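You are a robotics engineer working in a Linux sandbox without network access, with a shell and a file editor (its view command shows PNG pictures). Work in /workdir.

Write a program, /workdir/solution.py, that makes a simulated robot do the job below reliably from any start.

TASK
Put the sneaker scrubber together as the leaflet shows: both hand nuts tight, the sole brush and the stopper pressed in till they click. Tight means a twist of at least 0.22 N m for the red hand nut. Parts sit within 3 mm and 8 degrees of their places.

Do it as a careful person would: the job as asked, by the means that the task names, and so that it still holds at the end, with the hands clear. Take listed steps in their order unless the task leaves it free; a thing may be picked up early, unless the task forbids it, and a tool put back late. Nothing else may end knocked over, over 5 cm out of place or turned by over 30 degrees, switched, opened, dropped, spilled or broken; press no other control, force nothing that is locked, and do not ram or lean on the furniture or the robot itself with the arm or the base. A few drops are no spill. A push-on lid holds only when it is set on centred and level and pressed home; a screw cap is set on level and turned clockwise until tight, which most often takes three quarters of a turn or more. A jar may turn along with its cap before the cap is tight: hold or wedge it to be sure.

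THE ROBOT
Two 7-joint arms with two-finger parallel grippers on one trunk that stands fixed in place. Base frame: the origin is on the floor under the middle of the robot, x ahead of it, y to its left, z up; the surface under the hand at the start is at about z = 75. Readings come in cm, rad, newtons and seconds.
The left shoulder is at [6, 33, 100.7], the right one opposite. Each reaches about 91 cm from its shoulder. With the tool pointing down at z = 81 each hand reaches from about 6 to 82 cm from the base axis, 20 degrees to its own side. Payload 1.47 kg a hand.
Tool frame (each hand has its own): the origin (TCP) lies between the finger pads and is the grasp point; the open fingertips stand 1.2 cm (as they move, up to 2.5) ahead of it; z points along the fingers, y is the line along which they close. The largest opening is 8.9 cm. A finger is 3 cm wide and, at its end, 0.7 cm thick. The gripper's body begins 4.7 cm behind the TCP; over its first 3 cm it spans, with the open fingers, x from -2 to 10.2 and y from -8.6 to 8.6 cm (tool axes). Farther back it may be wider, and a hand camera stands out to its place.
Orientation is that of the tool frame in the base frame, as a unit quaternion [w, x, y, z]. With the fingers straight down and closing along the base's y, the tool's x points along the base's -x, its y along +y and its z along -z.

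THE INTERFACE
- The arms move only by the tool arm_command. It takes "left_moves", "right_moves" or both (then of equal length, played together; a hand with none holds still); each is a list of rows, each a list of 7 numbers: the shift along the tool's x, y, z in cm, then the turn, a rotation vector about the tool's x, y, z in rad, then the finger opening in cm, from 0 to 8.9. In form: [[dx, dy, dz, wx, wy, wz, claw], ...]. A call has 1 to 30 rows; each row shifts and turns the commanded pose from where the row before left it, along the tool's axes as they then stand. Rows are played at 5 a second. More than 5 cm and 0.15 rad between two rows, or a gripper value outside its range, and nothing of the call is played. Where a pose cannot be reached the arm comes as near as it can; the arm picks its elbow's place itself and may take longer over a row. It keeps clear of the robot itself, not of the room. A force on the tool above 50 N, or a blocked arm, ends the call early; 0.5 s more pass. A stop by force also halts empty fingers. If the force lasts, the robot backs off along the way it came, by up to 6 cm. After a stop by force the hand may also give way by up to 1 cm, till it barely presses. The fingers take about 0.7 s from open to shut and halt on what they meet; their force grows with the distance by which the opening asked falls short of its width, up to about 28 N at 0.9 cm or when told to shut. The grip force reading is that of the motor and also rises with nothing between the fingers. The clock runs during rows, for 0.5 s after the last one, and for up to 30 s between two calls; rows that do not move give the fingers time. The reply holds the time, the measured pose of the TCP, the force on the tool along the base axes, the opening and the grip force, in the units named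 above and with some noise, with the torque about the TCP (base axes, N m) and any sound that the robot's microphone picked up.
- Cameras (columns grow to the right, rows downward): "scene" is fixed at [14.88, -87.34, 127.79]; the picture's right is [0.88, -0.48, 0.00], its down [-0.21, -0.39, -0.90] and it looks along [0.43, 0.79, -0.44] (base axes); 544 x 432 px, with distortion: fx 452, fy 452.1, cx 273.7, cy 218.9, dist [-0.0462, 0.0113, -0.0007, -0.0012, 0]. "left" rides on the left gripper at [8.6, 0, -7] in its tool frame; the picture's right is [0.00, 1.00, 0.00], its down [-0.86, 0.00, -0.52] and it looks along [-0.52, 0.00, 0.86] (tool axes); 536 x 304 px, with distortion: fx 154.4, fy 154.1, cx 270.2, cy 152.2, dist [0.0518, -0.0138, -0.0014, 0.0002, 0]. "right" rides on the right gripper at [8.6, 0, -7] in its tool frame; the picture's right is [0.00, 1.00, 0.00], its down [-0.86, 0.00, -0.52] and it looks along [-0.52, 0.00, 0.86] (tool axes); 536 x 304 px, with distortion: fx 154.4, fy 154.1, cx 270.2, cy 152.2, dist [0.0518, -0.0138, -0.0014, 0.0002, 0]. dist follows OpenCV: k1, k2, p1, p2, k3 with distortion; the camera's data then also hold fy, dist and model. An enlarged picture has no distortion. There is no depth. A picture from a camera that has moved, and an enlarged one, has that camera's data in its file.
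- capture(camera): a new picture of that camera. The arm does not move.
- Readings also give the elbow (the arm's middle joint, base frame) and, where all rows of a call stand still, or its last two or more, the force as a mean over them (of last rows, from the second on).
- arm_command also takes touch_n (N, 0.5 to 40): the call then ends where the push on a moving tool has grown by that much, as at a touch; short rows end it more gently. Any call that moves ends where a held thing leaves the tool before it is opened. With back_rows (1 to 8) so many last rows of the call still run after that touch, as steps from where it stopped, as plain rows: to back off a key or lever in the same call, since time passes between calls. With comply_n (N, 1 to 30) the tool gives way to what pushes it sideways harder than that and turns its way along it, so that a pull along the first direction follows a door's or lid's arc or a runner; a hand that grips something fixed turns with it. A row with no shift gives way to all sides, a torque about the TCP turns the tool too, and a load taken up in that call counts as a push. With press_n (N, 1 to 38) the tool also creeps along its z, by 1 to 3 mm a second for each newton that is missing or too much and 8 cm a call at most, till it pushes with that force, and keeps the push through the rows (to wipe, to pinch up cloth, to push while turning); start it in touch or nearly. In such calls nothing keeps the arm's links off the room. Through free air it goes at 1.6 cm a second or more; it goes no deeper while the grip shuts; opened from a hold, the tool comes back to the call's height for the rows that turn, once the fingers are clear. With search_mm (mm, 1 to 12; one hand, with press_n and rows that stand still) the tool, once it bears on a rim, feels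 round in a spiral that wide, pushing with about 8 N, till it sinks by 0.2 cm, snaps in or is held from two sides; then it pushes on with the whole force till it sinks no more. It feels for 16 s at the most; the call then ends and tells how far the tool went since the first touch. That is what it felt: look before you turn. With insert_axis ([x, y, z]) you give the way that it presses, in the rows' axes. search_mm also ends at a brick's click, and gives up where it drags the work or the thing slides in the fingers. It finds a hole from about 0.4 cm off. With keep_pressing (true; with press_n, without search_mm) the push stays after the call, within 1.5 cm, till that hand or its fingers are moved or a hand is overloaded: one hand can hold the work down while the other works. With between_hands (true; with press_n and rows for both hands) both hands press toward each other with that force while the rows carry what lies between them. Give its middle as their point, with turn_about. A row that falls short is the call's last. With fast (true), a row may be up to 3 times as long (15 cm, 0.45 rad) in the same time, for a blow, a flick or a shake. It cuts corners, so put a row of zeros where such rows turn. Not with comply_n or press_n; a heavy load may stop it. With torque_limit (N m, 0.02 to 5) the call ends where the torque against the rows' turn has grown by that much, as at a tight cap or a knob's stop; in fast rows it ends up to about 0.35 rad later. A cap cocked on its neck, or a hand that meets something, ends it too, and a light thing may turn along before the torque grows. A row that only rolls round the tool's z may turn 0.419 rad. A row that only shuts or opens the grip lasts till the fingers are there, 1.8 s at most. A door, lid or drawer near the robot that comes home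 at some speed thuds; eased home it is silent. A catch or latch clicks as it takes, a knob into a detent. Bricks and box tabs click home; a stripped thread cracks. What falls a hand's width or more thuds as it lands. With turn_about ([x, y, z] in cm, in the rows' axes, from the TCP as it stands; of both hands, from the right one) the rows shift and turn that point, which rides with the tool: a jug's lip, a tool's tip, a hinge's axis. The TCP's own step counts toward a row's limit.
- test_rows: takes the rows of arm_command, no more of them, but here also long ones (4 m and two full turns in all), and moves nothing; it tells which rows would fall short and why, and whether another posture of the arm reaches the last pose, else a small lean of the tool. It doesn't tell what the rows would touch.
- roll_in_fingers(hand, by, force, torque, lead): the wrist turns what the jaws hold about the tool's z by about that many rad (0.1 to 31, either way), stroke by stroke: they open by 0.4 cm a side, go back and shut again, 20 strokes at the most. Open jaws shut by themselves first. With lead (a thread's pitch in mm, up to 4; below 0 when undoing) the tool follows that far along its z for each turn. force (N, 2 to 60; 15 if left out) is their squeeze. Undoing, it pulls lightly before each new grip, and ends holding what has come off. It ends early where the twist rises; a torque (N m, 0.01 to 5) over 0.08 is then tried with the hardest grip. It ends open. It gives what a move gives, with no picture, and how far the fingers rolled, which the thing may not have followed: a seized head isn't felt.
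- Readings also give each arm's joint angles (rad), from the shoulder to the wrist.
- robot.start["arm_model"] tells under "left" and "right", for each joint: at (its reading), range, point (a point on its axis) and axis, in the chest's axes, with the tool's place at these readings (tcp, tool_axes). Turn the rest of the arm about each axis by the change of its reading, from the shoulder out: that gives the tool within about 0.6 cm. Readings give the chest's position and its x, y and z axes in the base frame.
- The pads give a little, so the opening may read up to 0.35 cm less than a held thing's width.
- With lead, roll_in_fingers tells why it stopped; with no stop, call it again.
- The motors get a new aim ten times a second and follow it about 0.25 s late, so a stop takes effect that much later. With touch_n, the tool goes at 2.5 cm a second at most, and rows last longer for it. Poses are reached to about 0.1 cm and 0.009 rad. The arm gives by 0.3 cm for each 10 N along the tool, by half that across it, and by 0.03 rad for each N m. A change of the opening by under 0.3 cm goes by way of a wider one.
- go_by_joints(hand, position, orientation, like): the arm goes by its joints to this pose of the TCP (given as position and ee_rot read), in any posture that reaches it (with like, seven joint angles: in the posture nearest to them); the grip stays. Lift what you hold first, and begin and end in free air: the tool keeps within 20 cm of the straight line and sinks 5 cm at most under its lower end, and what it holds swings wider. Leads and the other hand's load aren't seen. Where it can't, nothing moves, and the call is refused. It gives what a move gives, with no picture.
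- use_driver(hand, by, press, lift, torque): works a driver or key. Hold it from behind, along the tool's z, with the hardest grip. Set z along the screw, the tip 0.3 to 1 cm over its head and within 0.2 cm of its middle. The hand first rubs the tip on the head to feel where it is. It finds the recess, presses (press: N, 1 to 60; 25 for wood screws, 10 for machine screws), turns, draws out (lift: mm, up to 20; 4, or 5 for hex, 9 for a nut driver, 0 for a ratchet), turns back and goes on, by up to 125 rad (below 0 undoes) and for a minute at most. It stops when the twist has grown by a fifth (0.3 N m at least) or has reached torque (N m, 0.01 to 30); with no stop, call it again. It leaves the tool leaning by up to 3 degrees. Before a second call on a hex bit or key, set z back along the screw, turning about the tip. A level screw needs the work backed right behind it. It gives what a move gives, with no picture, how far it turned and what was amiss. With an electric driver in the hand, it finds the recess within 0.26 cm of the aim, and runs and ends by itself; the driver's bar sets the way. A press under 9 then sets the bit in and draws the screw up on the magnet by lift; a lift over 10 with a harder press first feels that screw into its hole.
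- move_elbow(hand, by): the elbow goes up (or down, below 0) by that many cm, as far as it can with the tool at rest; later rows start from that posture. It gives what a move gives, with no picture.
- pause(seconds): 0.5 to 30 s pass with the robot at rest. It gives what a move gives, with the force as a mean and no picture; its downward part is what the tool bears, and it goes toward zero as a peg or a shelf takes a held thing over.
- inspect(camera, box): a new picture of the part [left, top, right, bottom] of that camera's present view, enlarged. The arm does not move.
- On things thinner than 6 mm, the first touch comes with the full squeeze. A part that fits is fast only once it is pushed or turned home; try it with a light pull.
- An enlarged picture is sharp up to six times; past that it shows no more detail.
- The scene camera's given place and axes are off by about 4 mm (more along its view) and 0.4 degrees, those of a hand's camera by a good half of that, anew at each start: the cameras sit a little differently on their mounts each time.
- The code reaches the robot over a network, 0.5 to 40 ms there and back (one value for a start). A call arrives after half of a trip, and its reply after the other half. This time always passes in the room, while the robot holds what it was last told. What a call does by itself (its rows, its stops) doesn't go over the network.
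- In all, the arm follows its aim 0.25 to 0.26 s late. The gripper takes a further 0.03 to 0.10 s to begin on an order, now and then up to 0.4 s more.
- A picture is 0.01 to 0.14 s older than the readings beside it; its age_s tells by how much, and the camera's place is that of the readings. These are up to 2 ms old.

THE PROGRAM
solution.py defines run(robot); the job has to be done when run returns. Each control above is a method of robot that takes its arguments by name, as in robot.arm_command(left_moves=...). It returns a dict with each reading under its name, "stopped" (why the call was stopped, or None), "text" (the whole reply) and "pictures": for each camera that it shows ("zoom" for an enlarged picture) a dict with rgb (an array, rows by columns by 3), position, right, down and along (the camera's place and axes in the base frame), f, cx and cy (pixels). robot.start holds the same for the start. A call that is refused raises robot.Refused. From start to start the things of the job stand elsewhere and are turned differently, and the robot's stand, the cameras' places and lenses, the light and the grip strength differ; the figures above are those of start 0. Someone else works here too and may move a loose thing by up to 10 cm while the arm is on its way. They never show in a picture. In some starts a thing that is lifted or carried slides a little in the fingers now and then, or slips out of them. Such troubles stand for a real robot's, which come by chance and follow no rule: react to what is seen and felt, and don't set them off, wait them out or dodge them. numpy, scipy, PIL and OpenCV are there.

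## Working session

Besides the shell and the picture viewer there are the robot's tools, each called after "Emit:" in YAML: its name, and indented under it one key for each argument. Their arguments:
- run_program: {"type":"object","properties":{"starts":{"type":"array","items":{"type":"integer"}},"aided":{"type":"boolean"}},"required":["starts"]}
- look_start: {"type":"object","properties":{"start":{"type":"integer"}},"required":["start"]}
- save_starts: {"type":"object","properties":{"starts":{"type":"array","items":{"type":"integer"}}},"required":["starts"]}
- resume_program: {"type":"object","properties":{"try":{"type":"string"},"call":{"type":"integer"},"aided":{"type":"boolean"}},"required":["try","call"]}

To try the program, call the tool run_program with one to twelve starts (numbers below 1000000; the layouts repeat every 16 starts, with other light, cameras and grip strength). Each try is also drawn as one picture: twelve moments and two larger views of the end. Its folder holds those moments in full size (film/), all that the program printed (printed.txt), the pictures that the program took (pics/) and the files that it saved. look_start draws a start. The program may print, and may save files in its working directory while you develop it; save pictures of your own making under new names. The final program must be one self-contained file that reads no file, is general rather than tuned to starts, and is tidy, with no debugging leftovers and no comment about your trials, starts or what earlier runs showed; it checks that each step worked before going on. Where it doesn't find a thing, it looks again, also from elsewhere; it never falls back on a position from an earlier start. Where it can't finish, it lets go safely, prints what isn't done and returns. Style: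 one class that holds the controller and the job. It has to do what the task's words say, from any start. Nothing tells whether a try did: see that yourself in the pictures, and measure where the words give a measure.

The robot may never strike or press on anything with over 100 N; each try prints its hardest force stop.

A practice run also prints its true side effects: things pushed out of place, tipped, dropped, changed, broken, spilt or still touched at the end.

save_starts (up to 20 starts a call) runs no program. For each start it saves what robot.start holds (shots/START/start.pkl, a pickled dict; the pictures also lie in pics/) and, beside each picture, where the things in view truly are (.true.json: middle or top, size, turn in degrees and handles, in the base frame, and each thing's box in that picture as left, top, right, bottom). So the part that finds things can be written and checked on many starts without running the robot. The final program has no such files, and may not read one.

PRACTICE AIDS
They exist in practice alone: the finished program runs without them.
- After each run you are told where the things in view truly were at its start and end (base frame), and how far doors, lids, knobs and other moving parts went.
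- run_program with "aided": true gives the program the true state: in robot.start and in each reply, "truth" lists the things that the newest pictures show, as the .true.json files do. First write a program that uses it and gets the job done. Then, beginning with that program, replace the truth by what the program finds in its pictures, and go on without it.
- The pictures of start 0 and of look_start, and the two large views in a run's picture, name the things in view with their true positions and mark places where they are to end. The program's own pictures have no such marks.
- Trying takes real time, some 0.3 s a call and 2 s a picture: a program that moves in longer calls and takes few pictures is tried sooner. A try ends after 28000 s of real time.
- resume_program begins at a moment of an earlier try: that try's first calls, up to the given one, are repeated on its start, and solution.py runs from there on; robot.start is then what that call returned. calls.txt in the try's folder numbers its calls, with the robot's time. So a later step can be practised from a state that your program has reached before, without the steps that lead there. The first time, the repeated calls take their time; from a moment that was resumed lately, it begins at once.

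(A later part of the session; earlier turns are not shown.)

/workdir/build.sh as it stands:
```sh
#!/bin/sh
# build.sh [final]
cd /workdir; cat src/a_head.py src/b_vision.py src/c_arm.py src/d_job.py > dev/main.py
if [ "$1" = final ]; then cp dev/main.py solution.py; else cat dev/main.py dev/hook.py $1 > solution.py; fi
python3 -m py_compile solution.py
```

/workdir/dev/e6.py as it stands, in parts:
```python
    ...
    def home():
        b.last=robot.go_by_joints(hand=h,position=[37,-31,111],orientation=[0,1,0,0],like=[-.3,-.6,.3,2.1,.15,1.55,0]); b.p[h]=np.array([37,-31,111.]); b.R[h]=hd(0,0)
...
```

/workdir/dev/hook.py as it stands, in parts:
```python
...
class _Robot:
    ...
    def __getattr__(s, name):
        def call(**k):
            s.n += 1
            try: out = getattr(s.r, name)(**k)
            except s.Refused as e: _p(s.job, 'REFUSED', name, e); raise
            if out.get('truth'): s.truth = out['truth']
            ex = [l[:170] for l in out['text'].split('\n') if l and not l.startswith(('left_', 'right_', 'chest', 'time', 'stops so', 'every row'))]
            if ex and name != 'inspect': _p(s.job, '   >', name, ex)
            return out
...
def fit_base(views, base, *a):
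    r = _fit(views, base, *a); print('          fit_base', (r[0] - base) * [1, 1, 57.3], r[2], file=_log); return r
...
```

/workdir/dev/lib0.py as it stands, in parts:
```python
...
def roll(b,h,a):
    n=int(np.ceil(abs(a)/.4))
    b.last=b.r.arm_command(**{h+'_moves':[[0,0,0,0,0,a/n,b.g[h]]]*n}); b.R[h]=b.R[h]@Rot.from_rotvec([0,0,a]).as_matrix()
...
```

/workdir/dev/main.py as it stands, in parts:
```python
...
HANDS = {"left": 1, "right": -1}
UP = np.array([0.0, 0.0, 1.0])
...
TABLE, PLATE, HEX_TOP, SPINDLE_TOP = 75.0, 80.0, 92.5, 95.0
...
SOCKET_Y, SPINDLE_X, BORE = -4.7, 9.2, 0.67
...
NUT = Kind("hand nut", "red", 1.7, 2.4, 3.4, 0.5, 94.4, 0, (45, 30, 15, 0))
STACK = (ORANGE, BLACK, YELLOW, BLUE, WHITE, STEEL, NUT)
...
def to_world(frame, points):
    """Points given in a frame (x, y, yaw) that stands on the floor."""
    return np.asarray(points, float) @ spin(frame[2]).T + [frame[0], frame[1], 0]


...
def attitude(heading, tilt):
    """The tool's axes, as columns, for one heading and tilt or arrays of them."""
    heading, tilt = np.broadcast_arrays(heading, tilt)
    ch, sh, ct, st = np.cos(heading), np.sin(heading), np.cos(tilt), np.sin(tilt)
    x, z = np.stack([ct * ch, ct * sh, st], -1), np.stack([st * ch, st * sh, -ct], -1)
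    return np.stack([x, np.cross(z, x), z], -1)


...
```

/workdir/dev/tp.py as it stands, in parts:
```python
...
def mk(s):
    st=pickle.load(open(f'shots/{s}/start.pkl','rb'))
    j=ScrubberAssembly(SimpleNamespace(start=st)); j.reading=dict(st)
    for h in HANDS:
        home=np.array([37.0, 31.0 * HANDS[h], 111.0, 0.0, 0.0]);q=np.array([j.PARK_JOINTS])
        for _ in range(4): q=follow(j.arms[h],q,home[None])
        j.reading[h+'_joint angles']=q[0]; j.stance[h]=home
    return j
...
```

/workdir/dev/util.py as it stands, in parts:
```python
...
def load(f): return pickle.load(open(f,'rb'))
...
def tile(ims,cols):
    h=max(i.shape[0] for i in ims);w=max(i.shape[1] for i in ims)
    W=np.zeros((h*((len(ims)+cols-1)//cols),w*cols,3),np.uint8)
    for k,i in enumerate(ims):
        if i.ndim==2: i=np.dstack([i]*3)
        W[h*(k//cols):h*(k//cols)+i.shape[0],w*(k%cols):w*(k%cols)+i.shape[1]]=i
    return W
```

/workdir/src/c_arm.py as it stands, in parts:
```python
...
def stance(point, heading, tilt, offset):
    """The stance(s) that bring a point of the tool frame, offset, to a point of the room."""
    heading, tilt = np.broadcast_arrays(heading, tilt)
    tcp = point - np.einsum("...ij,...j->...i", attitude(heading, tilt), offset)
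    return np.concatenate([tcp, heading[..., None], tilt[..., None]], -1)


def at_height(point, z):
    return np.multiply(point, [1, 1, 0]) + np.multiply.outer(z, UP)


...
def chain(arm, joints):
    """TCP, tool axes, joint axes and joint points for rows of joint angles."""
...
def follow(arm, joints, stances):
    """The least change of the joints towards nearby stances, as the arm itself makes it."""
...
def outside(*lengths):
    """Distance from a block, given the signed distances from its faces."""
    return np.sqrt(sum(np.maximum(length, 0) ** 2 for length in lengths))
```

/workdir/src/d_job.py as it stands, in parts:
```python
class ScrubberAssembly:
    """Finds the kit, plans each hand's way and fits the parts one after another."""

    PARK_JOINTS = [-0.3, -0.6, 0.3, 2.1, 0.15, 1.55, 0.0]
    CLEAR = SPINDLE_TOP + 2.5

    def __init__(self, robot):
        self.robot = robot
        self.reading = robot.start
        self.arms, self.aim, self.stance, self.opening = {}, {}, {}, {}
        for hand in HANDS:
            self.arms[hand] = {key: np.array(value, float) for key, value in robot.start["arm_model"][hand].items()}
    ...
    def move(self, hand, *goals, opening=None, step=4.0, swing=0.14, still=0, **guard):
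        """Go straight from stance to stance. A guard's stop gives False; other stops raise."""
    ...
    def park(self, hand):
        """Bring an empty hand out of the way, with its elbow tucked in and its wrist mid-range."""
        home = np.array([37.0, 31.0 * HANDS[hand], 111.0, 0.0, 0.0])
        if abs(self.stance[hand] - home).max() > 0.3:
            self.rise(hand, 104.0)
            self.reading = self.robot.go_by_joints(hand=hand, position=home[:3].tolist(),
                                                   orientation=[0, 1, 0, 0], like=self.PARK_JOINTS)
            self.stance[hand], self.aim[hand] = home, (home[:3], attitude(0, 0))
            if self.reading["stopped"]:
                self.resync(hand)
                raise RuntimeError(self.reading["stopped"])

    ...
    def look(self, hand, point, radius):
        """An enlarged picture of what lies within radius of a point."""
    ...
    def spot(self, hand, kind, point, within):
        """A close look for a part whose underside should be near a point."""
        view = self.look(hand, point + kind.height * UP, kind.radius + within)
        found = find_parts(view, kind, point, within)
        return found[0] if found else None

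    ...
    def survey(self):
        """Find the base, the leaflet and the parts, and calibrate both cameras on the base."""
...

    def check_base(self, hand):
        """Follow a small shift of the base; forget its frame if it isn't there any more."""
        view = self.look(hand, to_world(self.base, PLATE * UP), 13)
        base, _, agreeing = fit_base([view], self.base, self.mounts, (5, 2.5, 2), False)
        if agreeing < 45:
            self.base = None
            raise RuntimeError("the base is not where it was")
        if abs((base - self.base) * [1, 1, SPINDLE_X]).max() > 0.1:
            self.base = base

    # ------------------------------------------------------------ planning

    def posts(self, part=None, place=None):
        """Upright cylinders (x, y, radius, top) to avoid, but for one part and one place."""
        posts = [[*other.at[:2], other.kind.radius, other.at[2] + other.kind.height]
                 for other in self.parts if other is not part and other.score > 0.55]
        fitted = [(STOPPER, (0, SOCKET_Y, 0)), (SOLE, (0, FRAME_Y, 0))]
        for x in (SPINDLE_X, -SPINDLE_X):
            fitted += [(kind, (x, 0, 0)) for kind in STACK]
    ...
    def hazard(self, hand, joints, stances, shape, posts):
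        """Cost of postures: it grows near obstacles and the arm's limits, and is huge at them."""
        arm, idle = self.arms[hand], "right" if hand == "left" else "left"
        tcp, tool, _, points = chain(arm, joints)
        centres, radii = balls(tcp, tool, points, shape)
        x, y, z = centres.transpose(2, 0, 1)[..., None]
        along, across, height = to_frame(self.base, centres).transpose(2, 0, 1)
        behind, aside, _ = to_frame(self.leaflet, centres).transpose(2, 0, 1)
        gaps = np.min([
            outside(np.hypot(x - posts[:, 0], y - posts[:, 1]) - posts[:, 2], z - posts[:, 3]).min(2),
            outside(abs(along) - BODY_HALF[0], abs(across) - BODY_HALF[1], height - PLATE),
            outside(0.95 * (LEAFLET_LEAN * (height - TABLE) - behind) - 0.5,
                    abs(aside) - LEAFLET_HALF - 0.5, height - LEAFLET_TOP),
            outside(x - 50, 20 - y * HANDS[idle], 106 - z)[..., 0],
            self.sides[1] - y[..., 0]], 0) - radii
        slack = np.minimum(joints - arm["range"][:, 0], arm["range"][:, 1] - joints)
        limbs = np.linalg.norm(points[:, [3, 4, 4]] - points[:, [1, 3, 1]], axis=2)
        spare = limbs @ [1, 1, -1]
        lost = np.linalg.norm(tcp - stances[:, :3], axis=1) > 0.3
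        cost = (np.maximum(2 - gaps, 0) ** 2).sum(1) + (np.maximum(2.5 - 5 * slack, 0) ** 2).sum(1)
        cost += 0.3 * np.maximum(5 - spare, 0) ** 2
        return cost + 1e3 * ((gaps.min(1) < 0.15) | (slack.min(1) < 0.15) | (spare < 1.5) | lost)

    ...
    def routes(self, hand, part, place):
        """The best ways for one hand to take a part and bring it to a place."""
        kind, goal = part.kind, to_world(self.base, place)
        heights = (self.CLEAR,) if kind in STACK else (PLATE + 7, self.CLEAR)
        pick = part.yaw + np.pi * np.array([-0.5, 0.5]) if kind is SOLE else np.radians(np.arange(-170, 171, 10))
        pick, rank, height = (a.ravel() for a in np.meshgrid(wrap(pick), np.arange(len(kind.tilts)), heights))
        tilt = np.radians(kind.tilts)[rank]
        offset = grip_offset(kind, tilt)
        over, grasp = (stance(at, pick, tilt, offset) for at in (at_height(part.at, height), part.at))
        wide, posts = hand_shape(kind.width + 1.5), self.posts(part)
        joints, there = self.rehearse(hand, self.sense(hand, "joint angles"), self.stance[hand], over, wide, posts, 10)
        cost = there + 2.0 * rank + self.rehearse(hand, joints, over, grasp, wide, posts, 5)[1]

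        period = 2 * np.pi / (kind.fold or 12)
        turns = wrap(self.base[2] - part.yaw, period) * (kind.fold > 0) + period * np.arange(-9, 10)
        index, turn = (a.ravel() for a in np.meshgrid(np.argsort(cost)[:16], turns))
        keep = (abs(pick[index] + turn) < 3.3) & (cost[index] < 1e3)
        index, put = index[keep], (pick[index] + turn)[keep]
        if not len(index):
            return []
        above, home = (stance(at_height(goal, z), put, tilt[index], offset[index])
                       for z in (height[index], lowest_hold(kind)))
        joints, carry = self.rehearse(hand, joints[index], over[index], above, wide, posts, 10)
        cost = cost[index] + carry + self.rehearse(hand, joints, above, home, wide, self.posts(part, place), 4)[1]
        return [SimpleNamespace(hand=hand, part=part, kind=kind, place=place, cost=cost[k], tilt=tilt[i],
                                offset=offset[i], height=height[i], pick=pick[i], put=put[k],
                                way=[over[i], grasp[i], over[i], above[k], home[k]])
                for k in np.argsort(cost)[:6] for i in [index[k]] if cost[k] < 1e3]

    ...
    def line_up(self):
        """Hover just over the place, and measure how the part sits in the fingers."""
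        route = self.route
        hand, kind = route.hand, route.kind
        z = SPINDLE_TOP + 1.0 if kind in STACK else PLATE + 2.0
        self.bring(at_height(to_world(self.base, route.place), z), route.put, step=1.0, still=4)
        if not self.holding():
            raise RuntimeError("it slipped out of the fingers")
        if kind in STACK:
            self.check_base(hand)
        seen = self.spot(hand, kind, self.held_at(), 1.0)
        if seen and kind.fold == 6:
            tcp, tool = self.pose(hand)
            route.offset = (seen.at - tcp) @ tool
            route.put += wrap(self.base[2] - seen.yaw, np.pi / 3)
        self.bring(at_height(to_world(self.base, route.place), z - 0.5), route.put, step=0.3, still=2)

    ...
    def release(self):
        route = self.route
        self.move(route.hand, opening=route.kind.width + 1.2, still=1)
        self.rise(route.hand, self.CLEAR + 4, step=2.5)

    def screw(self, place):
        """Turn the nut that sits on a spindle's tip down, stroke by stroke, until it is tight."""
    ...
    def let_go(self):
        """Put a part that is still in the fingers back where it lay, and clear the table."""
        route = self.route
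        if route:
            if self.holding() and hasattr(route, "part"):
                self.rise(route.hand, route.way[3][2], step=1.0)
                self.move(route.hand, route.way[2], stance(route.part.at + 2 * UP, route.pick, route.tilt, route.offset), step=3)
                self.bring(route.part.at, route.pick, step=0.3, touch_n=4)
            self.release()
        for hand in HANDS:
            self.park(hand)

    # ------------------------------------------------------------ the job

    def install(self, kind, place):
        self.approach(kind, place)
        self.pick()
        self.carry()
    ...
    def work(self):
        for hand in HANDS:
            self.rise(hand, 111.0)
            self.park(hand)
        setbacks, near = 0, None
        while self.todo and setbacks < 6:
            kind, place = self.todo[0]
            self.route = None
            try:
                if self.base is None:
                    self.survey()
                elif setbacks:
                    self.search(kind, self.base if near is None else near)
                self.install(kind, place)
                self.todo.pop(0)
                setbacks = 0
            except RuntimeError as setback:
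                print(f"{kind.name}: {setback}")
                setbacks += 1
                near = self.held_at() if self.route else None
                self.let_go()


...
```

```bash
cd /workdir && sed -i "s/'stops so', 'every row'))\]/'stops so', 'every row', 'left joints', 'right joints'))]/; s/l\[:170\]/l.replace('the force on the tool changed by as much as was asked','TOUCH').split('; the commanded')[0][:170]/" dev/hook.py; grep -v 'joints allow' runs/013*/log.txt | cut -c1-170 | sed -n '22,48p'; cat > dev/show.py <<'EOF'
import sys,glob
from dev.util import *
d=glob.glob(f'runs/{sys.argv[1]}*')[0]
ims=[]
for n in sys.argv[4:]:
    dd=d
    if ':' in n: r,n=n.split(':'); dd=glob.glob(f'runs/{r}*')[0]
    v=load(f'{dd}/v{int(n):04d}.pkl');im=np.uint8(255*(v['rgb'][...,::-1]/255.)**.7);sc=float(sys.argv[3])
    im=cv2.resize(im,None,fx=sc,fy=sc,interpolation=cv2.INTER_AREA);cv2.putText(im,n,(3,14),0,.5,(0,0,255));ims.append(im)
cv2.imwrite('m1.png',tile(ims,int(sys.argv[2])))
EOF
ls runs/013*/v01[0-4]*
```

```text
  139.4 #81 route orange ring left cost 1.0 tilt/pick/put [  45. -140.  -70.]
  142.3 #83   spot orange ring [ 37.84 -13.28  75.  ] [-0.04  0.    0.  ] yaw 20.8 score 0.67
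          fit_base [ 0.04  0.03 -0.02] 59.0
  153.0 #89   spot orange ring [ 59.61 -15.58  96.26] [-0.   -0.03  0.  ] yaw 29.6 score 0.58
  154.4 #90   line_up [-0.14 -0.03 95.59] F [-0.4 -0.2 -0.6] w 4.76 q [ 0.61  0.47  0.08  1.63  0.83  0.48 -1.19]
  163.5 #92   thread [ 0.02 -0.01 82.39] F [ 0.3 -0.3  0. ] w 4.76 q [ 0.53  0.69  0.23  1.64  1.08  0.28 -1.55]
  169.3 #96 DONE orange ring
  169.3 #97 route orange ring left cost 3.2 tilt/pick/put [ 45. -10.  57.]
  172.6 #99   spot orange ring [71.48 21.71 75.  ] [0.01 0.02 0.  ] yaw 22.8 score 0.72
  172.6 #100 route orange ring left cost 2.4 tilt/pick/put [ 45. -10.  57.]
  175.5 #102   spot orange ring [71.49 21.73 75.  ] [ 0.   -0.04  0.  ] yaw 22.3 score 0.63
          fit_base [-0.04 -0.03  0.13] 67.0
  186.1 #108   spot orange ring [59.75  2.9  96.02] [0.03 0.03 0.  ] yaw -30.0 score 0.60
  187.6 #109   line_up [-0.09  0.03 95.45] F [ 0.5 -0.4 -0.3] w 4.8 q [ 0.76  0.6   0.04  1.31 -0.79  1.49  1.97]
  196.7 #111   thread [ 0.04 -0.01 82.53] F [-3.5  0.6  0.6] w 4.8 q [ 0.76  0.74  0.02  1.43 -0.82  1.29  2.14]
  203.4 #115 DONE orange ring
  203.4 #116 route black brush right cost 2.1 tilt/pick/put [ 45. -80. -44.]
  207.1 #118   spot black brush [ 44.61 -44.13  75.  ] [-0.03  0.09  0.  ] yaw -5.7 score 0.58
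  207.1 #119 route black brush right cost 1.2 tilt/pick/put [ 45. -80. -44.]
  210.0 #121   spot black brush [ 44.57 -44.04  75.  ] [0.02 0.   0.  ] yaw -5.3 score 0.56
          fit_base [-0.05  0.08 -0.12] 41.0
  221.0 #126 !!! SETBACK in line_up the base is not where it was
          fit_base [-0.21 -0.26 -0.11] 106.125
  296.8 #172 base [59.79 -6.26  4.71] leaflet [78.5   1.5   0.03] {'left': array([ 0.26, -0.2 , -0.26, -0.  ,  0.  ,  0.  ]), 'right': array([ 0.29,  0.21, -0.38, -0.  , 
  296.8 #172 [('hand nut', 42.0, -6.7, 0.9), ('hand nut', 65.9, -29.5, 0.88), ('white brush', 39.3, 13.6, 0.74), ('blue spacer', 48.5, 14.0, 0.74), ('steel ring', 69.7, 1
  296.8 #173 route black brush right cost 2.1 tilt/pick/put [ 45. -80. -45.]
  300.5 #175   spot black brush [ 44.63 -44.14  75.  ] [-0.08  0.1   0.  ] yaw -5.9 score 0.61
runs/013_start21/v0102.pkl
runs/013_start21/v0107.pkl
runs/013_start21/v0108.pkl
runs/013_start21/v0118.pkl
runs/013_start21/v0121.pkl
runs/013_start21/v0126.pkl
runs/013_start21/v0135.pkl
runs/013_start21/v0137.pkl
runs/013_start21/v0139.pkl
runs/013_start21/v0142.pkl
runs/013_start21/v0144.pkl
runs/013_start21/v0146.pkl
runs/013_start21/v0148.pkl
```

```bash
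cd /workdir && python3 -m dev.show 013 3 0.8 54 71 88 107 118 126
```

```text
(no output)
```

View /workdir/m1.png

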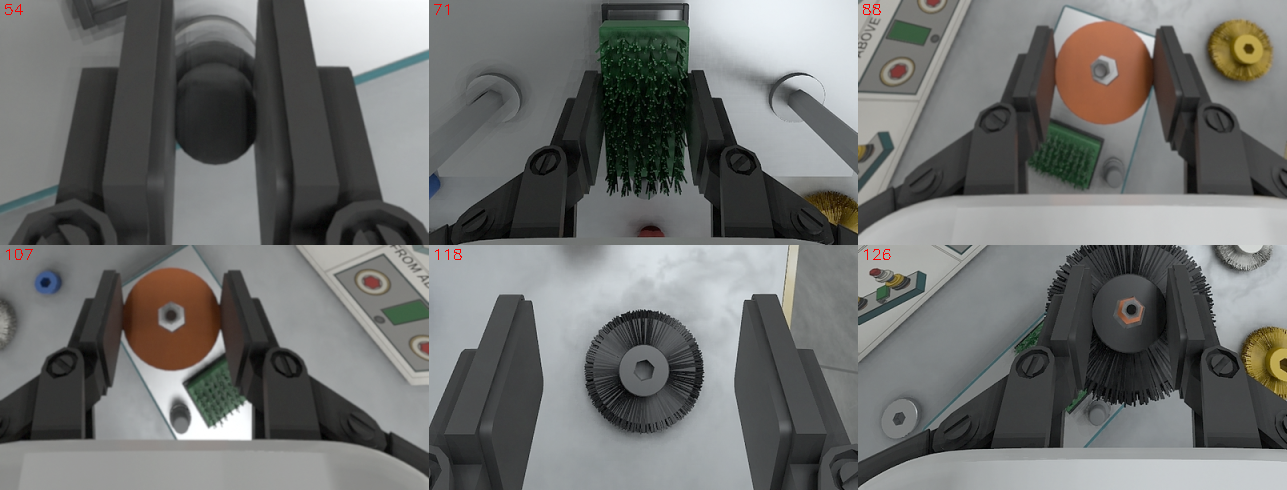

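```bash
cd /workdir && python3 - <<'EOF'
from dev.tp import *
j=mk(0)
for h in HANDS:
    q=np.array([j.reading[h+'_joint angles']]);a=j.stance[h];b=np.array([46,31*HANDS[h],110,0,.5])
    for t in np.linspace(0,1,10): q=follow(j.arms[h],q,(a+t*(b-a))[None])
    print(q,chain(j.arms[h],q)[3][0,3])
s=open('src/d_job.py').read()
s=s.replace("home = np.array([37.0, 31.0 * HANDS[hand], 111.0, 0.0, 0.0])","home = np.array([46.0, 31.0 * HANDS[hand], 110.0, 0.0, 0.5])\n        tool = attitude(*home[3:])")
s=s.replace('''go_by_joints(hand=hand, position=home[:3].tolist(),
                                                   orientation=[0, 1, 0, 0], like=self.PARK_JOINTS)''','''go_by_joints(
                hand=hand, position=home[:3].tolist(), like=self.PARK_JOINTS,
                orientation=np.roll(Rotation.from_matrix(tool).as_quat(), 1).tolist())''')
s=s.replace("home, (home[:3], attitude(0, 0))","home, (home[:3], tool)")
s=s.replace("PARK_JOINTS = [-0.3, -0.6, 0.3, 2.1, 0.15, 1.55, 0.0]","PARK_JOINTS = "+str(q[0].round(2).tolist()))
s=s.replace("outside(x - 50, 20","outside(x - 53, 21")
a=s.index("    def check_base");b=s.index("    # ------------------------------------------------------------ planning")
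s=s[:a]+'''    def base_in_place(self):
        """Whether a parked hand still sees the base where it was measured."""
        for hand in ("right", "left"):
            view = self.look(hand, to_world(self.base, PLATE * UP), 11)
            base, _, agreeing = fit_base([view], self.base, self.mounts, (5, 2.5, 2), False)
            if agreeing > 50 and abs((base - self.base) * [1, 1, SPINDLE_X]).max() < 0.2:
                return True
        return False

'''+s[b:]
s=s.replace('''        if kind in STACK:
            self.check_base(hand)
''','')
s=s.replace("if self.base is None:\n                    self.survey()","if self.base is None or not self.base_in_place():\n                    self.survey()")
s=s.replace('''        self.release()
        self.park(self.route.hand)
        if kind is NUT:
            self.screw(place)
''','''        self.release()
        self.move(self.route.hand, still=2)
        self.spot(self.route.hand, kind, at_height(to_world(self.base, place), kind.seat), 2.0)
        self.parts = [part for part in self.parts if part is not self.route.part]
        self.park(self.route.hand)
        if kind is NUT:
            self.screw(place)
            self.park(self.route.hand)
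''')
s=s.replace("cost = there + 2.0 * rank + self","cost = there + 2.0 * rank - 0.1 * HANDS[hand] * goal[1]\n        cost += self")
open('src/d_job.py','w').write(s)
s=open('dev/tp.py').read().replace("[37.0, 31.0 * HANDS[h], 111.0, 0.0, 0.0]","[46.0, 31.0 * HANDS[h], 110.0, 0.0, 0.5]");open('dev/tp.py','w').write(s)
EOF
sed -i 's/setbacks < 6/setbacks < 3/' src/d_job.py; ./build.sh
```

```text
[[-0.28 -0.68  0.26  2.41  0.23  0.89 -0.13]] [ -7.46  27.74 126.72]
[[-0.28 -0.68  0.26  2.41  0.23  0.89 -0.13]] [ -7.47 -27.73 126.72]
```

Emit:
run_program:
  starts: [16,17,20,23,25,27,28,30]
  aided: true

```text
start 16: the program ran to its end; ended at 1010 s after 570 calls; force stops 0; side effects: none; picture: runs/014_start16/film.png
truly, at the start (base frame, cm): scrubber base middle [69.9, -5.7, 85.0], turned -95.0 degrees; orange splash ring middle [42.6, -16.0, 75.5], turned 163.0 degrees; orange splash ring middle [76.4, 18.5, 75.5], turned -110.0 degrees; black brush middle [63.4, 21.0, 76.6], turned -91.0 degrees; black brush middle [70.4, -45.1, 76.6], turned -89.0 degrees; yellow brush middle [46.5, -41.5, 76.6], turned 170.0 degrees; yellow brush middle [47.7, 35.5, 76.6], turned -61.0 degrees; blue spacer middle [44.9, -5.6, 75.9], turned -98.0 degrees; blue spacer middle [74.8, -25.4, 75.9], turned -158.0 degrees; white brush middle [47.4, 21.6, 76.6], turned -160.0 degrees; white brush middle [64.6, -32.5, 76.6], turned -94.0 degrees; steel clamp ring middle [47.4, -25.0, 75.4], turned -125.0 degrees; steel clamp ring middle [72.3, 28.8, 75.4], turned -160.0 degrees; red hand nut middle [46.7, 7.2, 76.2], turned 43.0 degrees; red hand nut middle [81.6, -22.0, 76.2], turned 17.0 degrees; green sole brush middle [51.6, -13.7, 76.5], turned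 -21.0 degrees
truly, at the end (base frame, cm): scrubber base middle [69.9, -5.7, 85.0], turned -95.0 degrees; orange splash ring middle [69.1, -14.9, 80.9], turned 144.0 degrees; orange splash ring middle [70.7, 3.4, 80.9], turned -95.0 degrees; black brush middle [70.7, 3.4, 83.0], turned -96.0 degrees; black brush middle [69.1, -14.9, 83.0], turned -36.0 degrees; yellow brush middle [69.1, -14.9, 86.2], turned -155.0 degrees; yellow brush middle [70.7, 3.4, 86.2], turned -95.0 degrees; blue spacer middle [70.7, 3.4, 88.7], turned -95.0 degrees; blue spacer middle [69.1, -14.9, 88.7], turned -156.0 degrees; white brush middle [70.7, 3.4, 91.2], turned 144.0 degrees; white brush middle [69.1, -14.9, 91.2], turned -96.0 degrees; steel clamp ring middle [69.2, -14.9, 93.2], turned -96.0 degrees; steel clamp ring middle [70.7, 3.4, 93.1], turned 144.0 degrees; red hand nut middle [70.7, 3.4, 94.7], turned -29.0 degrees; red hand nut middle [69.1, -14.9, 94.7], turned -52.0 degrees; green sole brush middle [71.3, -5.8, 81.5], turned -95.0 degrees
The scrubber is assembled.

start 17: the program ran to its end; ended at 500 s after 322 calls; force stops 0; side effects: none; picture: runs/014_start17/film.png
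truly, at the start (base frame, cm): scrubber base middle [67.6, -1.1, 85.0], turned -84.0 degrees; orange splash ring middle [54.5, -16.4, 75.5], turned 44.0 degrees; orange splash ring middle [84.0, 19.9, 75.5], turned 64.0 degrees; black brush middle [59.4, 23.1, 76.6], turned -54.0 degrees; black brush middle [51.6, -38.7, 76.6], turned -149.0 degrees; yellow brush middle [48.5, -26.3, 76.6], turned -88.0 degrees; yellow brush middle [58.9, 40.6, 76.6], turned 34.0 degrees; blue spacer middle [55.3, 8.4, 75.9], turned -16.0 degrees; blue spacer middle [78.8, -39.7, 75.9], turned -115.0 degrees; white brush middle [44.6, 21.5, 76.6], turned -150.0 degrees; white brush middle [68.0, -24.8, 76.6], turned -94.0 degrees; steel clamp ring middle [55.1, -5.9, 75.4], turned 44.0 degrees; steel clamp ring middle [85.0, 33.7, 75.4], turned 53.0 degrees; red hand nut middle [49.3, 11.8, 76.2], turned 39.0 degrees; red hand nut middle [72.7, -33.7, 76.2], turned -67.0 degrees; green sole brush middle [45.9, 1.2, 76.5], turned -68.0 degrees
truly, at the end (base frame, cm): scrubber base middle [67.6, -1.1, 85.0], turned -84.0 degrees; orange splash ring middle [68.5, -10.2, 80.9], turned 38.0 degrees; orange splash ring middle [66.7, 8.1, 80.9], turned 36.0 degrees; black brush middle [66.7, 8.1, 83.0], turned -84.0 degrees; black brush middle [68.5, -10.2, 83.0], turned -85.0 degrees; yellow brush middle [68.5, -10.2, 86.2], turned -85.0 degrees; yellow brush middle [66.7, 8.1, 86.2], turned -24.0 degrees; blue spacer middle [66.7, 8.1, 88.7], turned -24.0 degrees; blue spacer middle [68.5, -10.2, 88.7], turned -84.0 degrees; white brush middle [66.7, 8.1, 91.2], turned -144.0 degrees; white brush middle [68.5, -10.2, 91.2], turned -81.0 degrees; steel clamp ring middle [68.6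, -10.2, 93.2], turned 36.0 degrees; steel clamp ring middle [85.0, 33.7, 75.4], turned 53.0 degrees; red hand nut middle [49.3, 11.8, 76.2], turned 39.0 degrees; red hand nut middle [72.7, -33.7, 76.2], turned -67.0 degrees; green sole brush middle [69.0, -0.9, 81.5], turned -84.0 degrees
steel ring: no hand has a free way
steel ring: no hand has a free way
steel ring: no hand has a free way
Not done: steel ring, hand nut, hand nut

start 20: the program ran to its end; ended at 424 s after 284 calls; force stops 0; side effects: none; picture: runs/014_start20/film.png
truly, at the start (base frame, cm): scrubber base middle [55.0, 1.1, 85.0], turned -98.0 degrees; orange splash ring middle [31.8, -13.3, 75.5], turned 0.0 degrees; orange splash ring middle [60.3, 22.4, 75.5], turned -173.0 degrees; black brush middle [52.7, 33.7, 76.6], turned -28.0 degrees; black brush middle [46.0, -34.5, 76.6], turned -113.0 degrees; yellow brush middle [62.5, -23.6, 76.6], turned 96.0 degrees; yellow brush middle [79.3, 25.8, 76.6], turned -76.0 degrees; blue spacer middle [67.9, -0.4, 75.9], turned 148.0 degrees; blue spacer middle [60.4, -44.1, 75.9], turned 25.0 degrees; white brush middle [32.9, 27.8, 76.6], turned 16.0 degrees; white brush middle [50.1, -23.3, 76.6], turned -107.0 degrees; steel clamp ring middle [39.6, -20.6, 75.4], turned -2.0 degrees; steel clamp ring middle [36.2, 16.9, 75.4], turned 97.0 degrees; red hand nut middle [42.7, 11.9, 76.2], turned -157.0 degrees; red hand nut middle [70.3, -34.6, 76.2], turned 62.0 degrees; green sole brush middle [38.8, 3.4, 76.5], turned -41.0 degrees
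truly, at the end (base frame, cm): scrubber base middle [55.0, 1.1, 85.0], turned -98.0 degrees; orange splash ring middle [53.6, -8.0, 80.9], turned 22.0 degrees; orange splash ring middle [56.3, 10.3, 80.9], turned 144.0 degrees; black brush middle [56.3, 10.2, 83.0], turned -38.0 degrees; black brush middle [53.7, -7.9, 83.0], turned -98.0 degrees; yellow brush middle [53.6, -7.9, 86.2], turned 144.0 degrees; yellow brush middle [56.3, 10.3, 86.2], turned -158.0 degrees; blue spacer middle [67.9, -0.4, 75.9], turned 148.0 degrees; blue spacer middle [60.4, -44.1, 75.9], turned 25.0 degrees; white brush middle [32.9, 27.8, 76.6], turned 16.0 degrees; white brush middle [50.1, -23.3, 76.6], turned -107.0 degrees; steel clamp ring middle [39.6, -20.6, 75.4], turned -2.0 degrees; steel clamp ring middle [36.2, 16.9, 75.4], turned 97.0 degrees; red hand nut middle [42.7, 11.9, 76.2], turned -157.0 degrees; red hand nut middle [70.3, -34.6, 76.2], turned 62.0 degrees; green sole brush middle [56.4, 0.9, 81.5], turned 81.0 degrees
yellow brush: stopped in row 9 (left hand): the held thing left the tool; the commanded pose is now the measured one
yellow brush: stopped in row 9 (left hand): the held thing left the tool; the commanded pose is now the measured one
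blue spacer: the fingers met something
blue spacer: the fingers met something
blue spacer: the fingers met something
Not done: blue spacer, blue spacer, white brush, white brush, steel ring, steel ring, hand nut, hand nut

start 23: the program ran to its end; ended at 1014 s after 557 calls; force stops 0; side effects: none; picture: runs/014_start23/film.png
truly, at the start (base frame, cm): scrubber base middle [48.5, -9.2, 85.0], turned -89.0 degrees; orange splash ring middle [31.5, -13.0, 75.5], turned 36.0 degrees; orange splash ring middle [72.6, 21.2, 75.5], turned 116.0 degrees; black brush middle [48.1, 15.7, 76.6], turned -92.0 degrees; black brush middle [33.2, -43.7, 76.6], turned 132.0 degrees; yellow brush middle [34.3, -25.0, 76.6], turned -57.0 degrees; yellow brush middle [40.0, 27.4, 76.6], turned -96.0 degrees; blue spacer middle [61.6, -7.3, 75.9], turned -19.0 degrees; blue spacer middle [61.9, -41.8, 75.9], turned 21.0 degrees; white brush middle [34.4, 9.7, 76.6], turned -83.0 degrees; white brush middle [50.9, -35.1, 76.6], turned 163.0 degrees; steel clamp ring middle [50.4, -47.1, 75.4], turned -94.0 degrees; steel clamp ring middle [53.0, 25.0, 75.4], turned -112.0 degrees; red hand nut middle [56.7, 13.0, 76.2], turned -45.0 degrees; red hand nut middle [62.4, -25.6, 76.2], turned -77.0 degrees; green sole brush middle [30.7, -3.1, 76.5], turned 54.0 degrees
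truly, at the end (base frame, cm): scrubber base middle [48.5, -9.2, 85.0], turned -88.0 degrees; orange splash ring middle [48.8, -18.4, 80.9], turned 32.0 degrees; orange splash ring middle [48.3, 0.0, 80.9], turned 91.0 degrees; black brush middle [48.3, 0.0, 83.0], turned -89.0 degrees; black brush middle [48.8, -18.4, 83.0], turned 151.0 degrees; yellow brush middle [48.8, -18.4, 86.2], turned -28.0 degrees; yellow brush middle [48.3, 0.0, 86.2], turned -151.0 degrees; blue spacer middle [48.2, 0.0, 88.7], turned 30.0 degrees; blue spacer middle [48.8, -18.4, 88.7], turned 90.0 degrees; white brush middle [48.3, 0.0, 91.2], turned -88.0 degrees; white brush middle [48.8, -18.4, 91.2], turned 150.0 degrees; steel clamp ring middle [48.8, -18.3, 93.1], turned -89.0 degrees; steel clamp ring middle [48.3, 0.1, 93.2], turned -150.0 degrees; red hand nut middle [48.3, 0.0, 94.7], turned -114.0 degrees; red hand nut middle [48.8, -18.4, 94.7], turned -121.0 degrees; green sole brush middle [49.9, -9.2, 81.5], turned -89.0 degrees
black brush: stopped in row 9 (left hand): the held thing left the tool; the commanded pose is now the measured one
yellow brush: stopped in row 7 (left hand): the held thing left the tool; the commanded pose is now the measured one
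blue spacer: it was moved
The scrubber is assembled.

start 25: the program ran to its end; ended at 971 s after 528 calls; force stops 0; side effects: none; picture: runs/014_start25/film.png
truly, at the start (base frame, cm): scrubber base middle [61.0, -6.0, 85.0], turned -90.0 degrees; orange splash ring middle [39.7, -18.2, 75.5], turned -19.0 degrees; orange splash ring middle [68.8, 15.0, 75.5], turned -137.0 degrees; black brush middle [56.0, 17.3, 76.6], turned -68.0 degrees; black brush middle [53.0, -41.6, 76.6], turned -100.0 degrees; yellow brush middle [42.2, -27.6, 76.6], turned -79.0 degrees; yellow brush middle [49.1, 29.4, 76.6], turned 10.0 degrees; blue spacer middle [75.4, -9.6, 75.9], turned 114.0 degrees; blue spacer middle [64.2, -43.5, 75.9], turned 130.0 degrees; white brush middle [43.1, 14.8, 76.6], turned -161.0 degrees; white brush middle [53.6, -30.1, 76.6], turned 161.0 degrees; steel clamp ring middle [41.4, -44.8, 75.4], turned -161.0 degrees; steel clamp ring middle [71.4, 27.5, 75.4], turned -95.0 degrees; red hand nut middle [47.2, -9.9, 76.2], turned 173.0 degrees; red hand nut middle [46.7, -17.1, 76.2], turned -129.0 degrees; green sole brush middle [48.4, -2.0, 76.5], turned 1.0 degrees
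truly, at the end (base frame, cm): scrubber base middle [61.0, -6.0, 85.0], turned -90.0 degrees; orange splash ring middle [61.0, -15.2, 80.9], turned -31.0 degrees; orange splash ring middle [61.0, 3.2, 80.9], turned -150.0 degrees; black brush middle [61.0, 3.2, 83.0], turned -91.0 degrees; black brush middle [61.0, -15.2, 83.0], turned -91.0 degrees; yellow brush middle [61.0, -15.2, 86.2], turned -28.0 degrees; yellow brush middle [61.0, 3.2, 86.2], turned -31.0 degrees; blue spacer middle [61.0, 3.2, 88.7], turned 149.0 degrees; blue spacer middle [61.0, -15.2, 88.7], turned -151.0 degrees; white brush middle [61.0, 3.2, 91.2], turned -153.0 degrees; white brush middle [61.0, -15.2, 91.2], turned -149.0 degrees; steel clamp ring middle [61.0, -15.3, 93.1], turned -90.0 degrees; steel clamp ring middle [61.1, 3.2, 93.2], turned -94.0 degrees; red hand nut middle [61.0, 3.2, 94.7], turned 111.0 degrees; red hand nut middle [61.0, -15.2, 94.7], turned 160.0 degrees; green sole brush middle [62.4, -6.0, 81.5], turned 90.0 degrees
blue spacer: it was moved
The scrubber is assembled.

start 27: the program ran to its end; ended at 376 s after 238 calls; force stops 0; side effects: none; picture: runs/014_start27/film.png
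truly, at the start (base frame, cm): scrubber base middle [66.0, -1.0, 85.0], turned -90.0 degrees; orange splash ring middle [46.1, -7.9, 75.5], turned 25.0 degrees; orange splash ring middle [82.4, 31.2, 75.5], turned 77.0 degrees; black brush middle [72.9, 21.4, 76.6], turned -98.0 degrees; black brush middle [75.7, -34.0, 76.6], turned 180.0 degrees; yellow brush middle [48.8, -23.6, 76.6], turned -87.0 degrees; yellow brush middle [53.8, 42.6, 76.6], turned 119.0 degrees; blue spacer middle [49.1, 9.3, 75.9], turned 41.0 degrees; white brush middle [45.2, 18.5, 76.6], turned -106.0 degrees; white brush middle [62.4, -28.3, 76.6], turned -131.0 degrees; steel clamp ring middle [55.0, -3.0, 75.4], turned 84.0 degrees; steel clamp ring middle [63.9, 37.4, 75.4], turned -176.0 degrees; red hand nut middle [55.6, -14.6, 76.2], turned 73.0 degrees; red hand nut middle [77.8, -16.1, 76.2], turned -133.0 degrees; green sole brush middle [44.9, 0.8, 76.5], turned -1.0 degrees; grey drain stopper middle [55.2, 9.2, 76.2], turned -153.0 degrees
truly, at the end (base frame, cm): scrubber base middle [66.0, -1.0, 85.0], turned -90.0 degrees; orange splash ring middle [66.0, -10.2, 80.9], turned 29.0 degrees; orange splash ring middle [66.0, 8.2, 80.9], turned 90.0 degrees; black brush middle [66.0, 8.2, 83.0], turned -90.0 degrees; black brush middle [66.0, -10.2, 83.0], turned -150.0 degrees; yellow brush middle [66.0, -10.2, 86.2], turned -90.0 degrees; yellow brush middle [66.0, 8.2, 86.2], turned 91.0 degrees; blue spacer middle [66.0, -10.2, 88.7], turned 30.0 degrees; blue spacer middle [76.3, -0.1, 75.9], turned -77.0 degrees; white brush middle [45.2, 18.5, 76.6], turned -106.0 degrees; white brush middle [62.4, -28.3, 76.6], turned -131.0 degrees; steel clamp ring middle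 [55.0, -3.0, 75.4], turned 84.0 degrees; steel clamp ring middle [63.9, 37.4, 75.4], turned -176.0 degrees; red hand nut middle [55.6, -14.6, 76.2], turned 73.0 degrees; red hand nut middle [77.8, -16.1, 76.2], turned -133.0 degrees; green sole brush middle [67.4, -1.0, 81.5], turned -90.0 degrees
blue spacer: no hand has a free way
blue spacer: no hand has a free way
blue spacer: no hand has a free way
Not done: blue spacer, white brush, white brush, steel ring, steel ring, hand nut, hand nut

start 28: the program ran to its end; ended at 352 s after 227 calls; force stops 0; side effects: none; picture: runs/014_start28/film.png
truly, at the start (base frame, cm): scrubber base middle [49.6, -6.6, 85.0], turned 96.0 degrees; orange splash ring middle [36.5, -4.3, 75.5], turned -180.0 degrees; orange splash ring middle [55.6, 16.6, 75.5], turned -108.0 degrees; black brush middle [65.1, 32.3, 76.6], turned 44.0 degrees; black brush middle [38.3, -41.4, 76.6], turned 105.0 degrees; yellow brush middle [51.9, -41.8, 76.6], turned 142.0 degrees; yellow brush middle [49.7, 35.4, 76.6], turned -49.0 degrees; blue spacer middle [38.0, 10.6, 75.9], turned 8.0 degrees; blue spacer middle [62.2, -13.4, 75.9], turned 95.0 degrees; white brush middle [28.6, 22.5, 76.6], turned -91.0 degrees; white brush middle [49.4, -30.8, 76.6], turned -89.0 degrees; steel clamp ring middle [63.7, -36.9, 75.4], turned 73.0 degrees; steel clamp ring middle [40.4, 20.7, 75.4], turned -93.0 degrees; red hand nut middle [36.2, -11.5, 76.2], turned 94.0 degrees; red hand nut middle [61.5, 3.0, 76.2], turned -42.0 degrees; green sole brush middle [32.6, 3.2, 76.5], turned -71.0 degrees
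truly, at the end (base frame, cm): scrubber base middle [49.6, -6.7, 85.0], turned 96.0 degrees; orange splash ring middle [50.5, -15.8, 80.9], turned 158.0 degrees; orange splash ring middle [48.6, 2.5, 80.9], turned -146.0 degrees; black brush middle [48.6, 2.5, 83.0], turned -25.0 degrees; black brush middle [50.6, -15.8, 83.0], turned 157.0 degrees; yellow brush middle [50.9, -47.2, 76.6], turned 142.0 degrees; yellow brush middle [48.6, 2.5, 86.2], turned -84.0 degrees; blue spacer middle [38.0, 10.6, 75.9], turned 8.0 degrees; blue spacer middle [62.2, -13.4, 75.9], turned 95.0 degrees; white brush middle [28.6, 22.5, 76.6], turned -91.0 degrees; white brush middle [49.4, -30.8, 76.6], turned -89.0 degrees; steel clamp ring middle [63.7, -36.9, 75.4], turned 73.0 degrees; steel clamp ring middle [40.4, 20.7, 75.4], turned -93.0 degrees; red hand nut middle [36.2, -11.5, 76.2], turned 94.0 degrees; red hand nut middle [61.5, 3.0, 76.2], turned -42.0 degrees; green sole brush middle [48.2, -6.8, 81.5], turned -84.0 degrees
yellow brush: it was moved
yellow brush: the fingers met something
yellow brush: the fingers met something
Not done: yellow brush, blue spacer, blue spacer, white brush, white brush, steel ring, steel ring, hand nut, hand nut

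start 30: the program crashed; ended at 741 s after 439 calls; force stops 0; side effects: none; picture: runs/014_start30/film.png
truly, at the start (base frame, cm): scrubber base middle [66.6, -7.5, 85.0], turned -90.0 degrees; orange splash ring middle [43.1, -15.7, 75.5], turned 62.0 degrees; orange splash ring middle [63.3, 20.6, 75.5], turned -153.0 degrees; black brush middle [52.2, 16.7, 76.6], turned -82.0 degrees; black brush middle [52.6, -19.5, 76.6], turned 90.0 degrees; yellow brush middle [55.0, -38.9, 76.6], turned -32.0 degrees; yellow brush middle [56.7, 33.1, 76.6], turned -139.0 degrees; blue spacer middle [80.8, 17.3, 75.9], turned 21.0 degrees; blue spacer middle [45.0, -39.1, 75.9], turned -31.0 degrees; white brush middle [51.1, 5.0, 76.6], turned 51.0 degrees; white brush middle [70.7, -46.1, 76.6], turned -38.0 degrees; steel clamp ring middle [71.4, -30.4, 75.4], turned 166.0 degrees; steel clamp ring middle [71.6, 18.2, 75.4], turned -40.0 degrees; red hand nut middle [42.0, 4.3, 76.2], turned -28.0 degrees; red hand nut middle [77.8, -16.0, 76.2], turned 126.0 degrees; green sole brush middle [51.8, -8.4, 76.5], turned -96.0 degrees
truly, at the end (base frame, cm): scrubber base middle [66.6, -7.5, 85.0], turned -90.0 degrees; orange splash ring middle [66.6, -16.7, 80.9], turned 29.0 degrees; orange splash ring middle [66.6, 1.7, 80.9], turned -150.0 degrees; black brush middle [66.6, 1.7, 83.0], turned -91.0 degrees; black brush middle [66.6, -16.8, 83.0], turned 88.0 degrees; yellow brush middle [66.6, -16.7, 86.2], turned -30.0 degrees; yellow brush middle [66.6, 1.6, 86.2], turned -150.0 degrees; blue spacer middle [66.6, 1.6, 88.7], turned 30.0 degrees; blue spacer middle [66.6, -16.8, 88.7], turned 28.0 degrees; white brush middle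 [66.6, 1.6, 91.2], turned 30.0 degrees; white brush middle [66.6, -16.8, 91.2], turned -31.0 degrees; steel clamp ring middle [66.6, -16.7, 93.2], turned -151.0 degrees; steel clamp ring middle [66.6, 1.6, 93.2], turned -29.0 degrees; red hand nut middle [66.6, -16.7, 94.7], turned -118.0 degrees; red hand nut middle [77.8, -16.0, 76.2], turned 126.0 degrees; green sole brush middle [68.0, -7.5, 81.5], turned -90.0 degrees
steel ring: stopped in row 8 (right hand): the held thing left the tool; the commanded pose is now the measured one
hand nut: a pose was out of reach
Traceback (most recent call last):
  File "solution.py", line 885, in work
    self.install(kind, place)
    ~~~~~~~~~~~~^^^^^^^^^^^^^
  File "solution.py", line 921, in g
    try: r = f(s, *a, **k)
             ~^^^^^^^^^^^^
  File "solution.py", line 869, in install
    self.screw(place)
    ~~~~~~~~~~^^^^^^^
  File "solution.py", line 921, in g
    try: r = f(s, *a, **k)
             ~^^^^^^^^^^^^
  File "solution.py", line 835, in screw
    turn(route.pick, z - lead, 0.13, still=1)
    ~~~~^^^^^^^^^^^^^^^^^^^^^^^^^^^^^^^^^^^^^
  File "solution.py", line 817, in turn
    return self.move(hand, *stance(at_height(nut, heights), headings, route.tilt, route.offset), **guard)
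           ~~~~~~~~~^^^^^^^^^^^^^^^^^^^^^^^^^^^^^^^^^^^^^^^^^^^^^^^^^^^^^^^^^^^^^^^^^^^^^^^^^^^^^^^^^^^^^
  File "solution.py", line 464, in move
    raise RuntimeError(stopped)
RuntimeError: a pose was out of reach

During handling of the above exception, another exception occurred:

Traceback (most recent call last):
  File "solution.py", line 897, in run
    job.work()
    ~~~~~~~~^^
  File "solution.py", line 892, in work
    self.let_go()
    ~~~~~~~~~~~^^
  File "solution.py", line 848, in let_go
    self.release()
    ~~~~~~~~~~~~^^
  File "solution.py", line 806, in release
    self.rise(route.hand, self.CLEAR + 4, step=2.5)
    ~~~~~~~~~^^^^^^^^^^^^^^^^^^^^^^^^^^^^^^^^^^^^^^
  File "solution.py", line 471, in rise
    return self.stance[hand][2] >= z or self.move(hand, goal, **options)
                                        ~~~~~~~~~^^^^^^^^^^^^^^^^^^^^^^^
  File "solution.py", line 464, in move
    raise RuntimeError(stopped)
RuntimeError: a pose was out of reach
```

```bash
cd /workdir; for s in 20 23 25 28 30; do echo == $s; grep -B2 -A1 'SETBACK' runs/014_start$s/log.txt | grep -v fit_base | cut -c1-175; done; grep -h fit_base runs/014_start{16,23}/log.txt | tr -s ' ' | sed 's/fit_base//' | tr '\n' ' '
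```

```text
== 20
  303.6 #194   spot yellow brush [79.17 25.71 75.  ] [0.12 0.08 0.  ] yaw -16.0 score 0.59
  308.5 #197    > arm_command ['stopped in row 9 (left hand): the held thing left the tool']
  310.7 #197 !!! SETBACK in install stopped in row 9 (left hand): the held thing left the tool; the commanded pose is now the measured one
--
  326.6 #211   spot yellow brush [77.92 21.14 75.  ] [ 0.07 -0.06  0.  ] yaw -25.0 score 0.58
  331.5 #214    > arm_command ['stopped in row 9 (left hand): the held thing left the tool']
  333.7 #214 !!! SETBACK in install stopped in row 9 (left hand): the held thing left the tool; the commanded pose is now the measured one
--
  383.7 #249   spot blue spacer [ 60.4  -44.09  75.  ] [ 0.03 -0.09  0.  ] yaw 25.2 score 0.62
  383.7 #250    > arm_command ['stopped in row 2 (right hand): TOUCH']
  384.7 #250 !!! SETBACK in install the fingers met something
--
  400.0 #264   spot blue spacer [ 60.38 -44.09  75.  ] [ 0.05 -0.08  0.  ] yaw 24.9 score 0.62
  400.0 #265    > arm_command ['stopped in row 3 (right hand): TOUCH']
  401.1 #265 !!! SETBACK in install the fingers met something
--
  416.6 #279   spot blue spacer [ 60.4  -44.13  75.  ] [ 0.06 -0.02  0.  ] yaw 24.5 score 0.62
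  416.6 #280    > arm_command ['stopped in row 3 (right hand): TOUCH']
  417.8 #280 !!! SETBACK in install the fingers met something
== 23
  244.7 #153   spot black brush [48.15 15.63 75.  ] [-0.1   0.01  0.  ] yaw 27.5 score 0.53
  249.7 #156    > arm_command ['stopped in row 9 (left hand): the held thing left the tool']
  251.8 #156 !!! SETBACK in install stopped in row 9 (left hand): the held thing left the tool; the commanded pose is now the measured one
--
  331.9 #212   spot yellow brush [40.08 27.4  75.  ] [-0.08 -0.05  0.  ] yaw 23.8 score 0.62
  336.7 #215    > arm_command ['stopped in row 7 (left hand): the held thing left the tool']
  338.5 #215 !!! SETBACK in install stopped in row 7 (left hand): the held thing left the tool; the commanded pose is now the measured one
--
  383.5 #248 route blue spacer right cost -0.8 tilt/pick/put [ 45.  30. 101.]
  386.4 #250   spot blue spacer [ 61.86 -41.87  75.  ] NONE
  386.4 #250 !!! SETBACK in install it was moved
== 25
  335.4 #213 route blue spacer right cost -0.6 tilt/pick/put [45. 30. 51.]
  338.3 #215   spot blue spacer [ 64.27 -43.45  75.  ] NONE
  338.3 #215 !!! SETBACK in install it was moved
== 28
  305.2 #191 route yellow brush right cost -0.5 tilt/pick/put [ 45. -60. -45.]
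  308.1 #193   spot yellow brush [ 51.93 -41.77  75.  ] NONE
  308.1 #193 !!! SETBACK in install it was moved
--
  323.6 #207   spot yellow brush [ 50.86 -47.14  75.  ] [ 0.01 -0.12  0.  ] yaw 22.0 score 0.62
  323.6 #208    > arm_command ['stopped in row 6 (right hand): TOUCH']
  325.5 #208 !!! SETBACK in install the fingers met something
--
  342.6 #222   spot yellow brush [ 50.84 -47.21  75.  ] [ 0.04 -0.06  0.  ] yaw 21.3 score 0.62
  342.6 #223    > arm_command ['stopped in row 6 (right hand): TOUCH']
  344.4 #223 !!! SETBACK in install the fingers met something
== 30
  453.4 #300   spot steel ring [ 71.39 -30.41  75.  ] [-0.07  0.01  0.  ] yaw -14.7 score 0.54
  458.1 #303    > arm_command ['stopped in row 8 (right hand): the held thing left the tool']
  460.1 #303 !!! SETBACK in install stopped in row 8 (right hand): the held thing left the tool; the commanded pose is now the measured one
--
  728.5 #435    > arm_command ['stopped in row 18 (right hand): the torque grew by the amount asked']
  734.4 #437    > arm_command ['right hand out of reach, approached as far as the arm can: row 25 (row 25: joint 7 at its end (1 is at the shoulder); short by 0.0 cm and 0.122
  739.9 #437 !!! SETBACK in screw a pose was out of reach
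  740.6 #439    > arm_command ['right hand out of reach, approached as far as the arm can: row 1 (row 1: joint 7 at its end (1 is at the shoulder); short by 1.7 cm and 0.0 rad
  [-0.04 0.26 -1.12] 129.5   [ 0.04 -0.09 0.01] 105.0   [ 0.09 -0.04 -0.01] 79.0   [ 0.05 -0.07 0.04] 82.0   [ 0.04 -0.06 0.02] 90.0   [-0.02 0.04 0.11] 80.0   [ 0.01 -0.02 0.01] 79.0   [ 0.07 -0.03 -0.01] 75.0   [0.03 0. 0.05] 76.0   [-0.01 -0.08 0.07] 68.0   [ 0.07 -0. 0.04] 78.0   [ 0.07 -0.12 0.01] 79.0   [ 0.09 -0.05 -0.04] 74.0   [ 0.03 -0.01 0.01] 77.0   [ 0.01 -0.05 0.07] 80.0   [ 0.04 -0.06 0.03] 73.0   [ 0.01 0.34 -0.32] 130.375   [-0.05 0.02 -0.04] 129.0   [-0.07 0.1 -0.04] 82.0   [-0.08 0.03 0. ] 101.0   [-0.04 0.02 -0.08] 105.0   [-0.03 -0.01 -0.01] 104.0   [-0.04 0.02 -0.03] 93.0   [-0.04 -0.02 -0.04] 87.0   [-0.09 -0. 0.01] 91.0   [-0.1 -0.03 -0.01] 90.0   [-0.1 -0.02 -0.02] 93.0   [-0.05 0.01 -0.01] 92.0   [-0.04 0.04 -0.07] 93.0   [-0.04 0. -0.06] 92.0   [-0.12 -0.01 0.04] 87.0   [-0.02 0. -0.09] 87.0   [-0.06 -0.02 -0.04] 86.0   [-0.02 -0.04 -0.1 ] 88.0   [-0.06 -0.03 0.04] 87.0 
```

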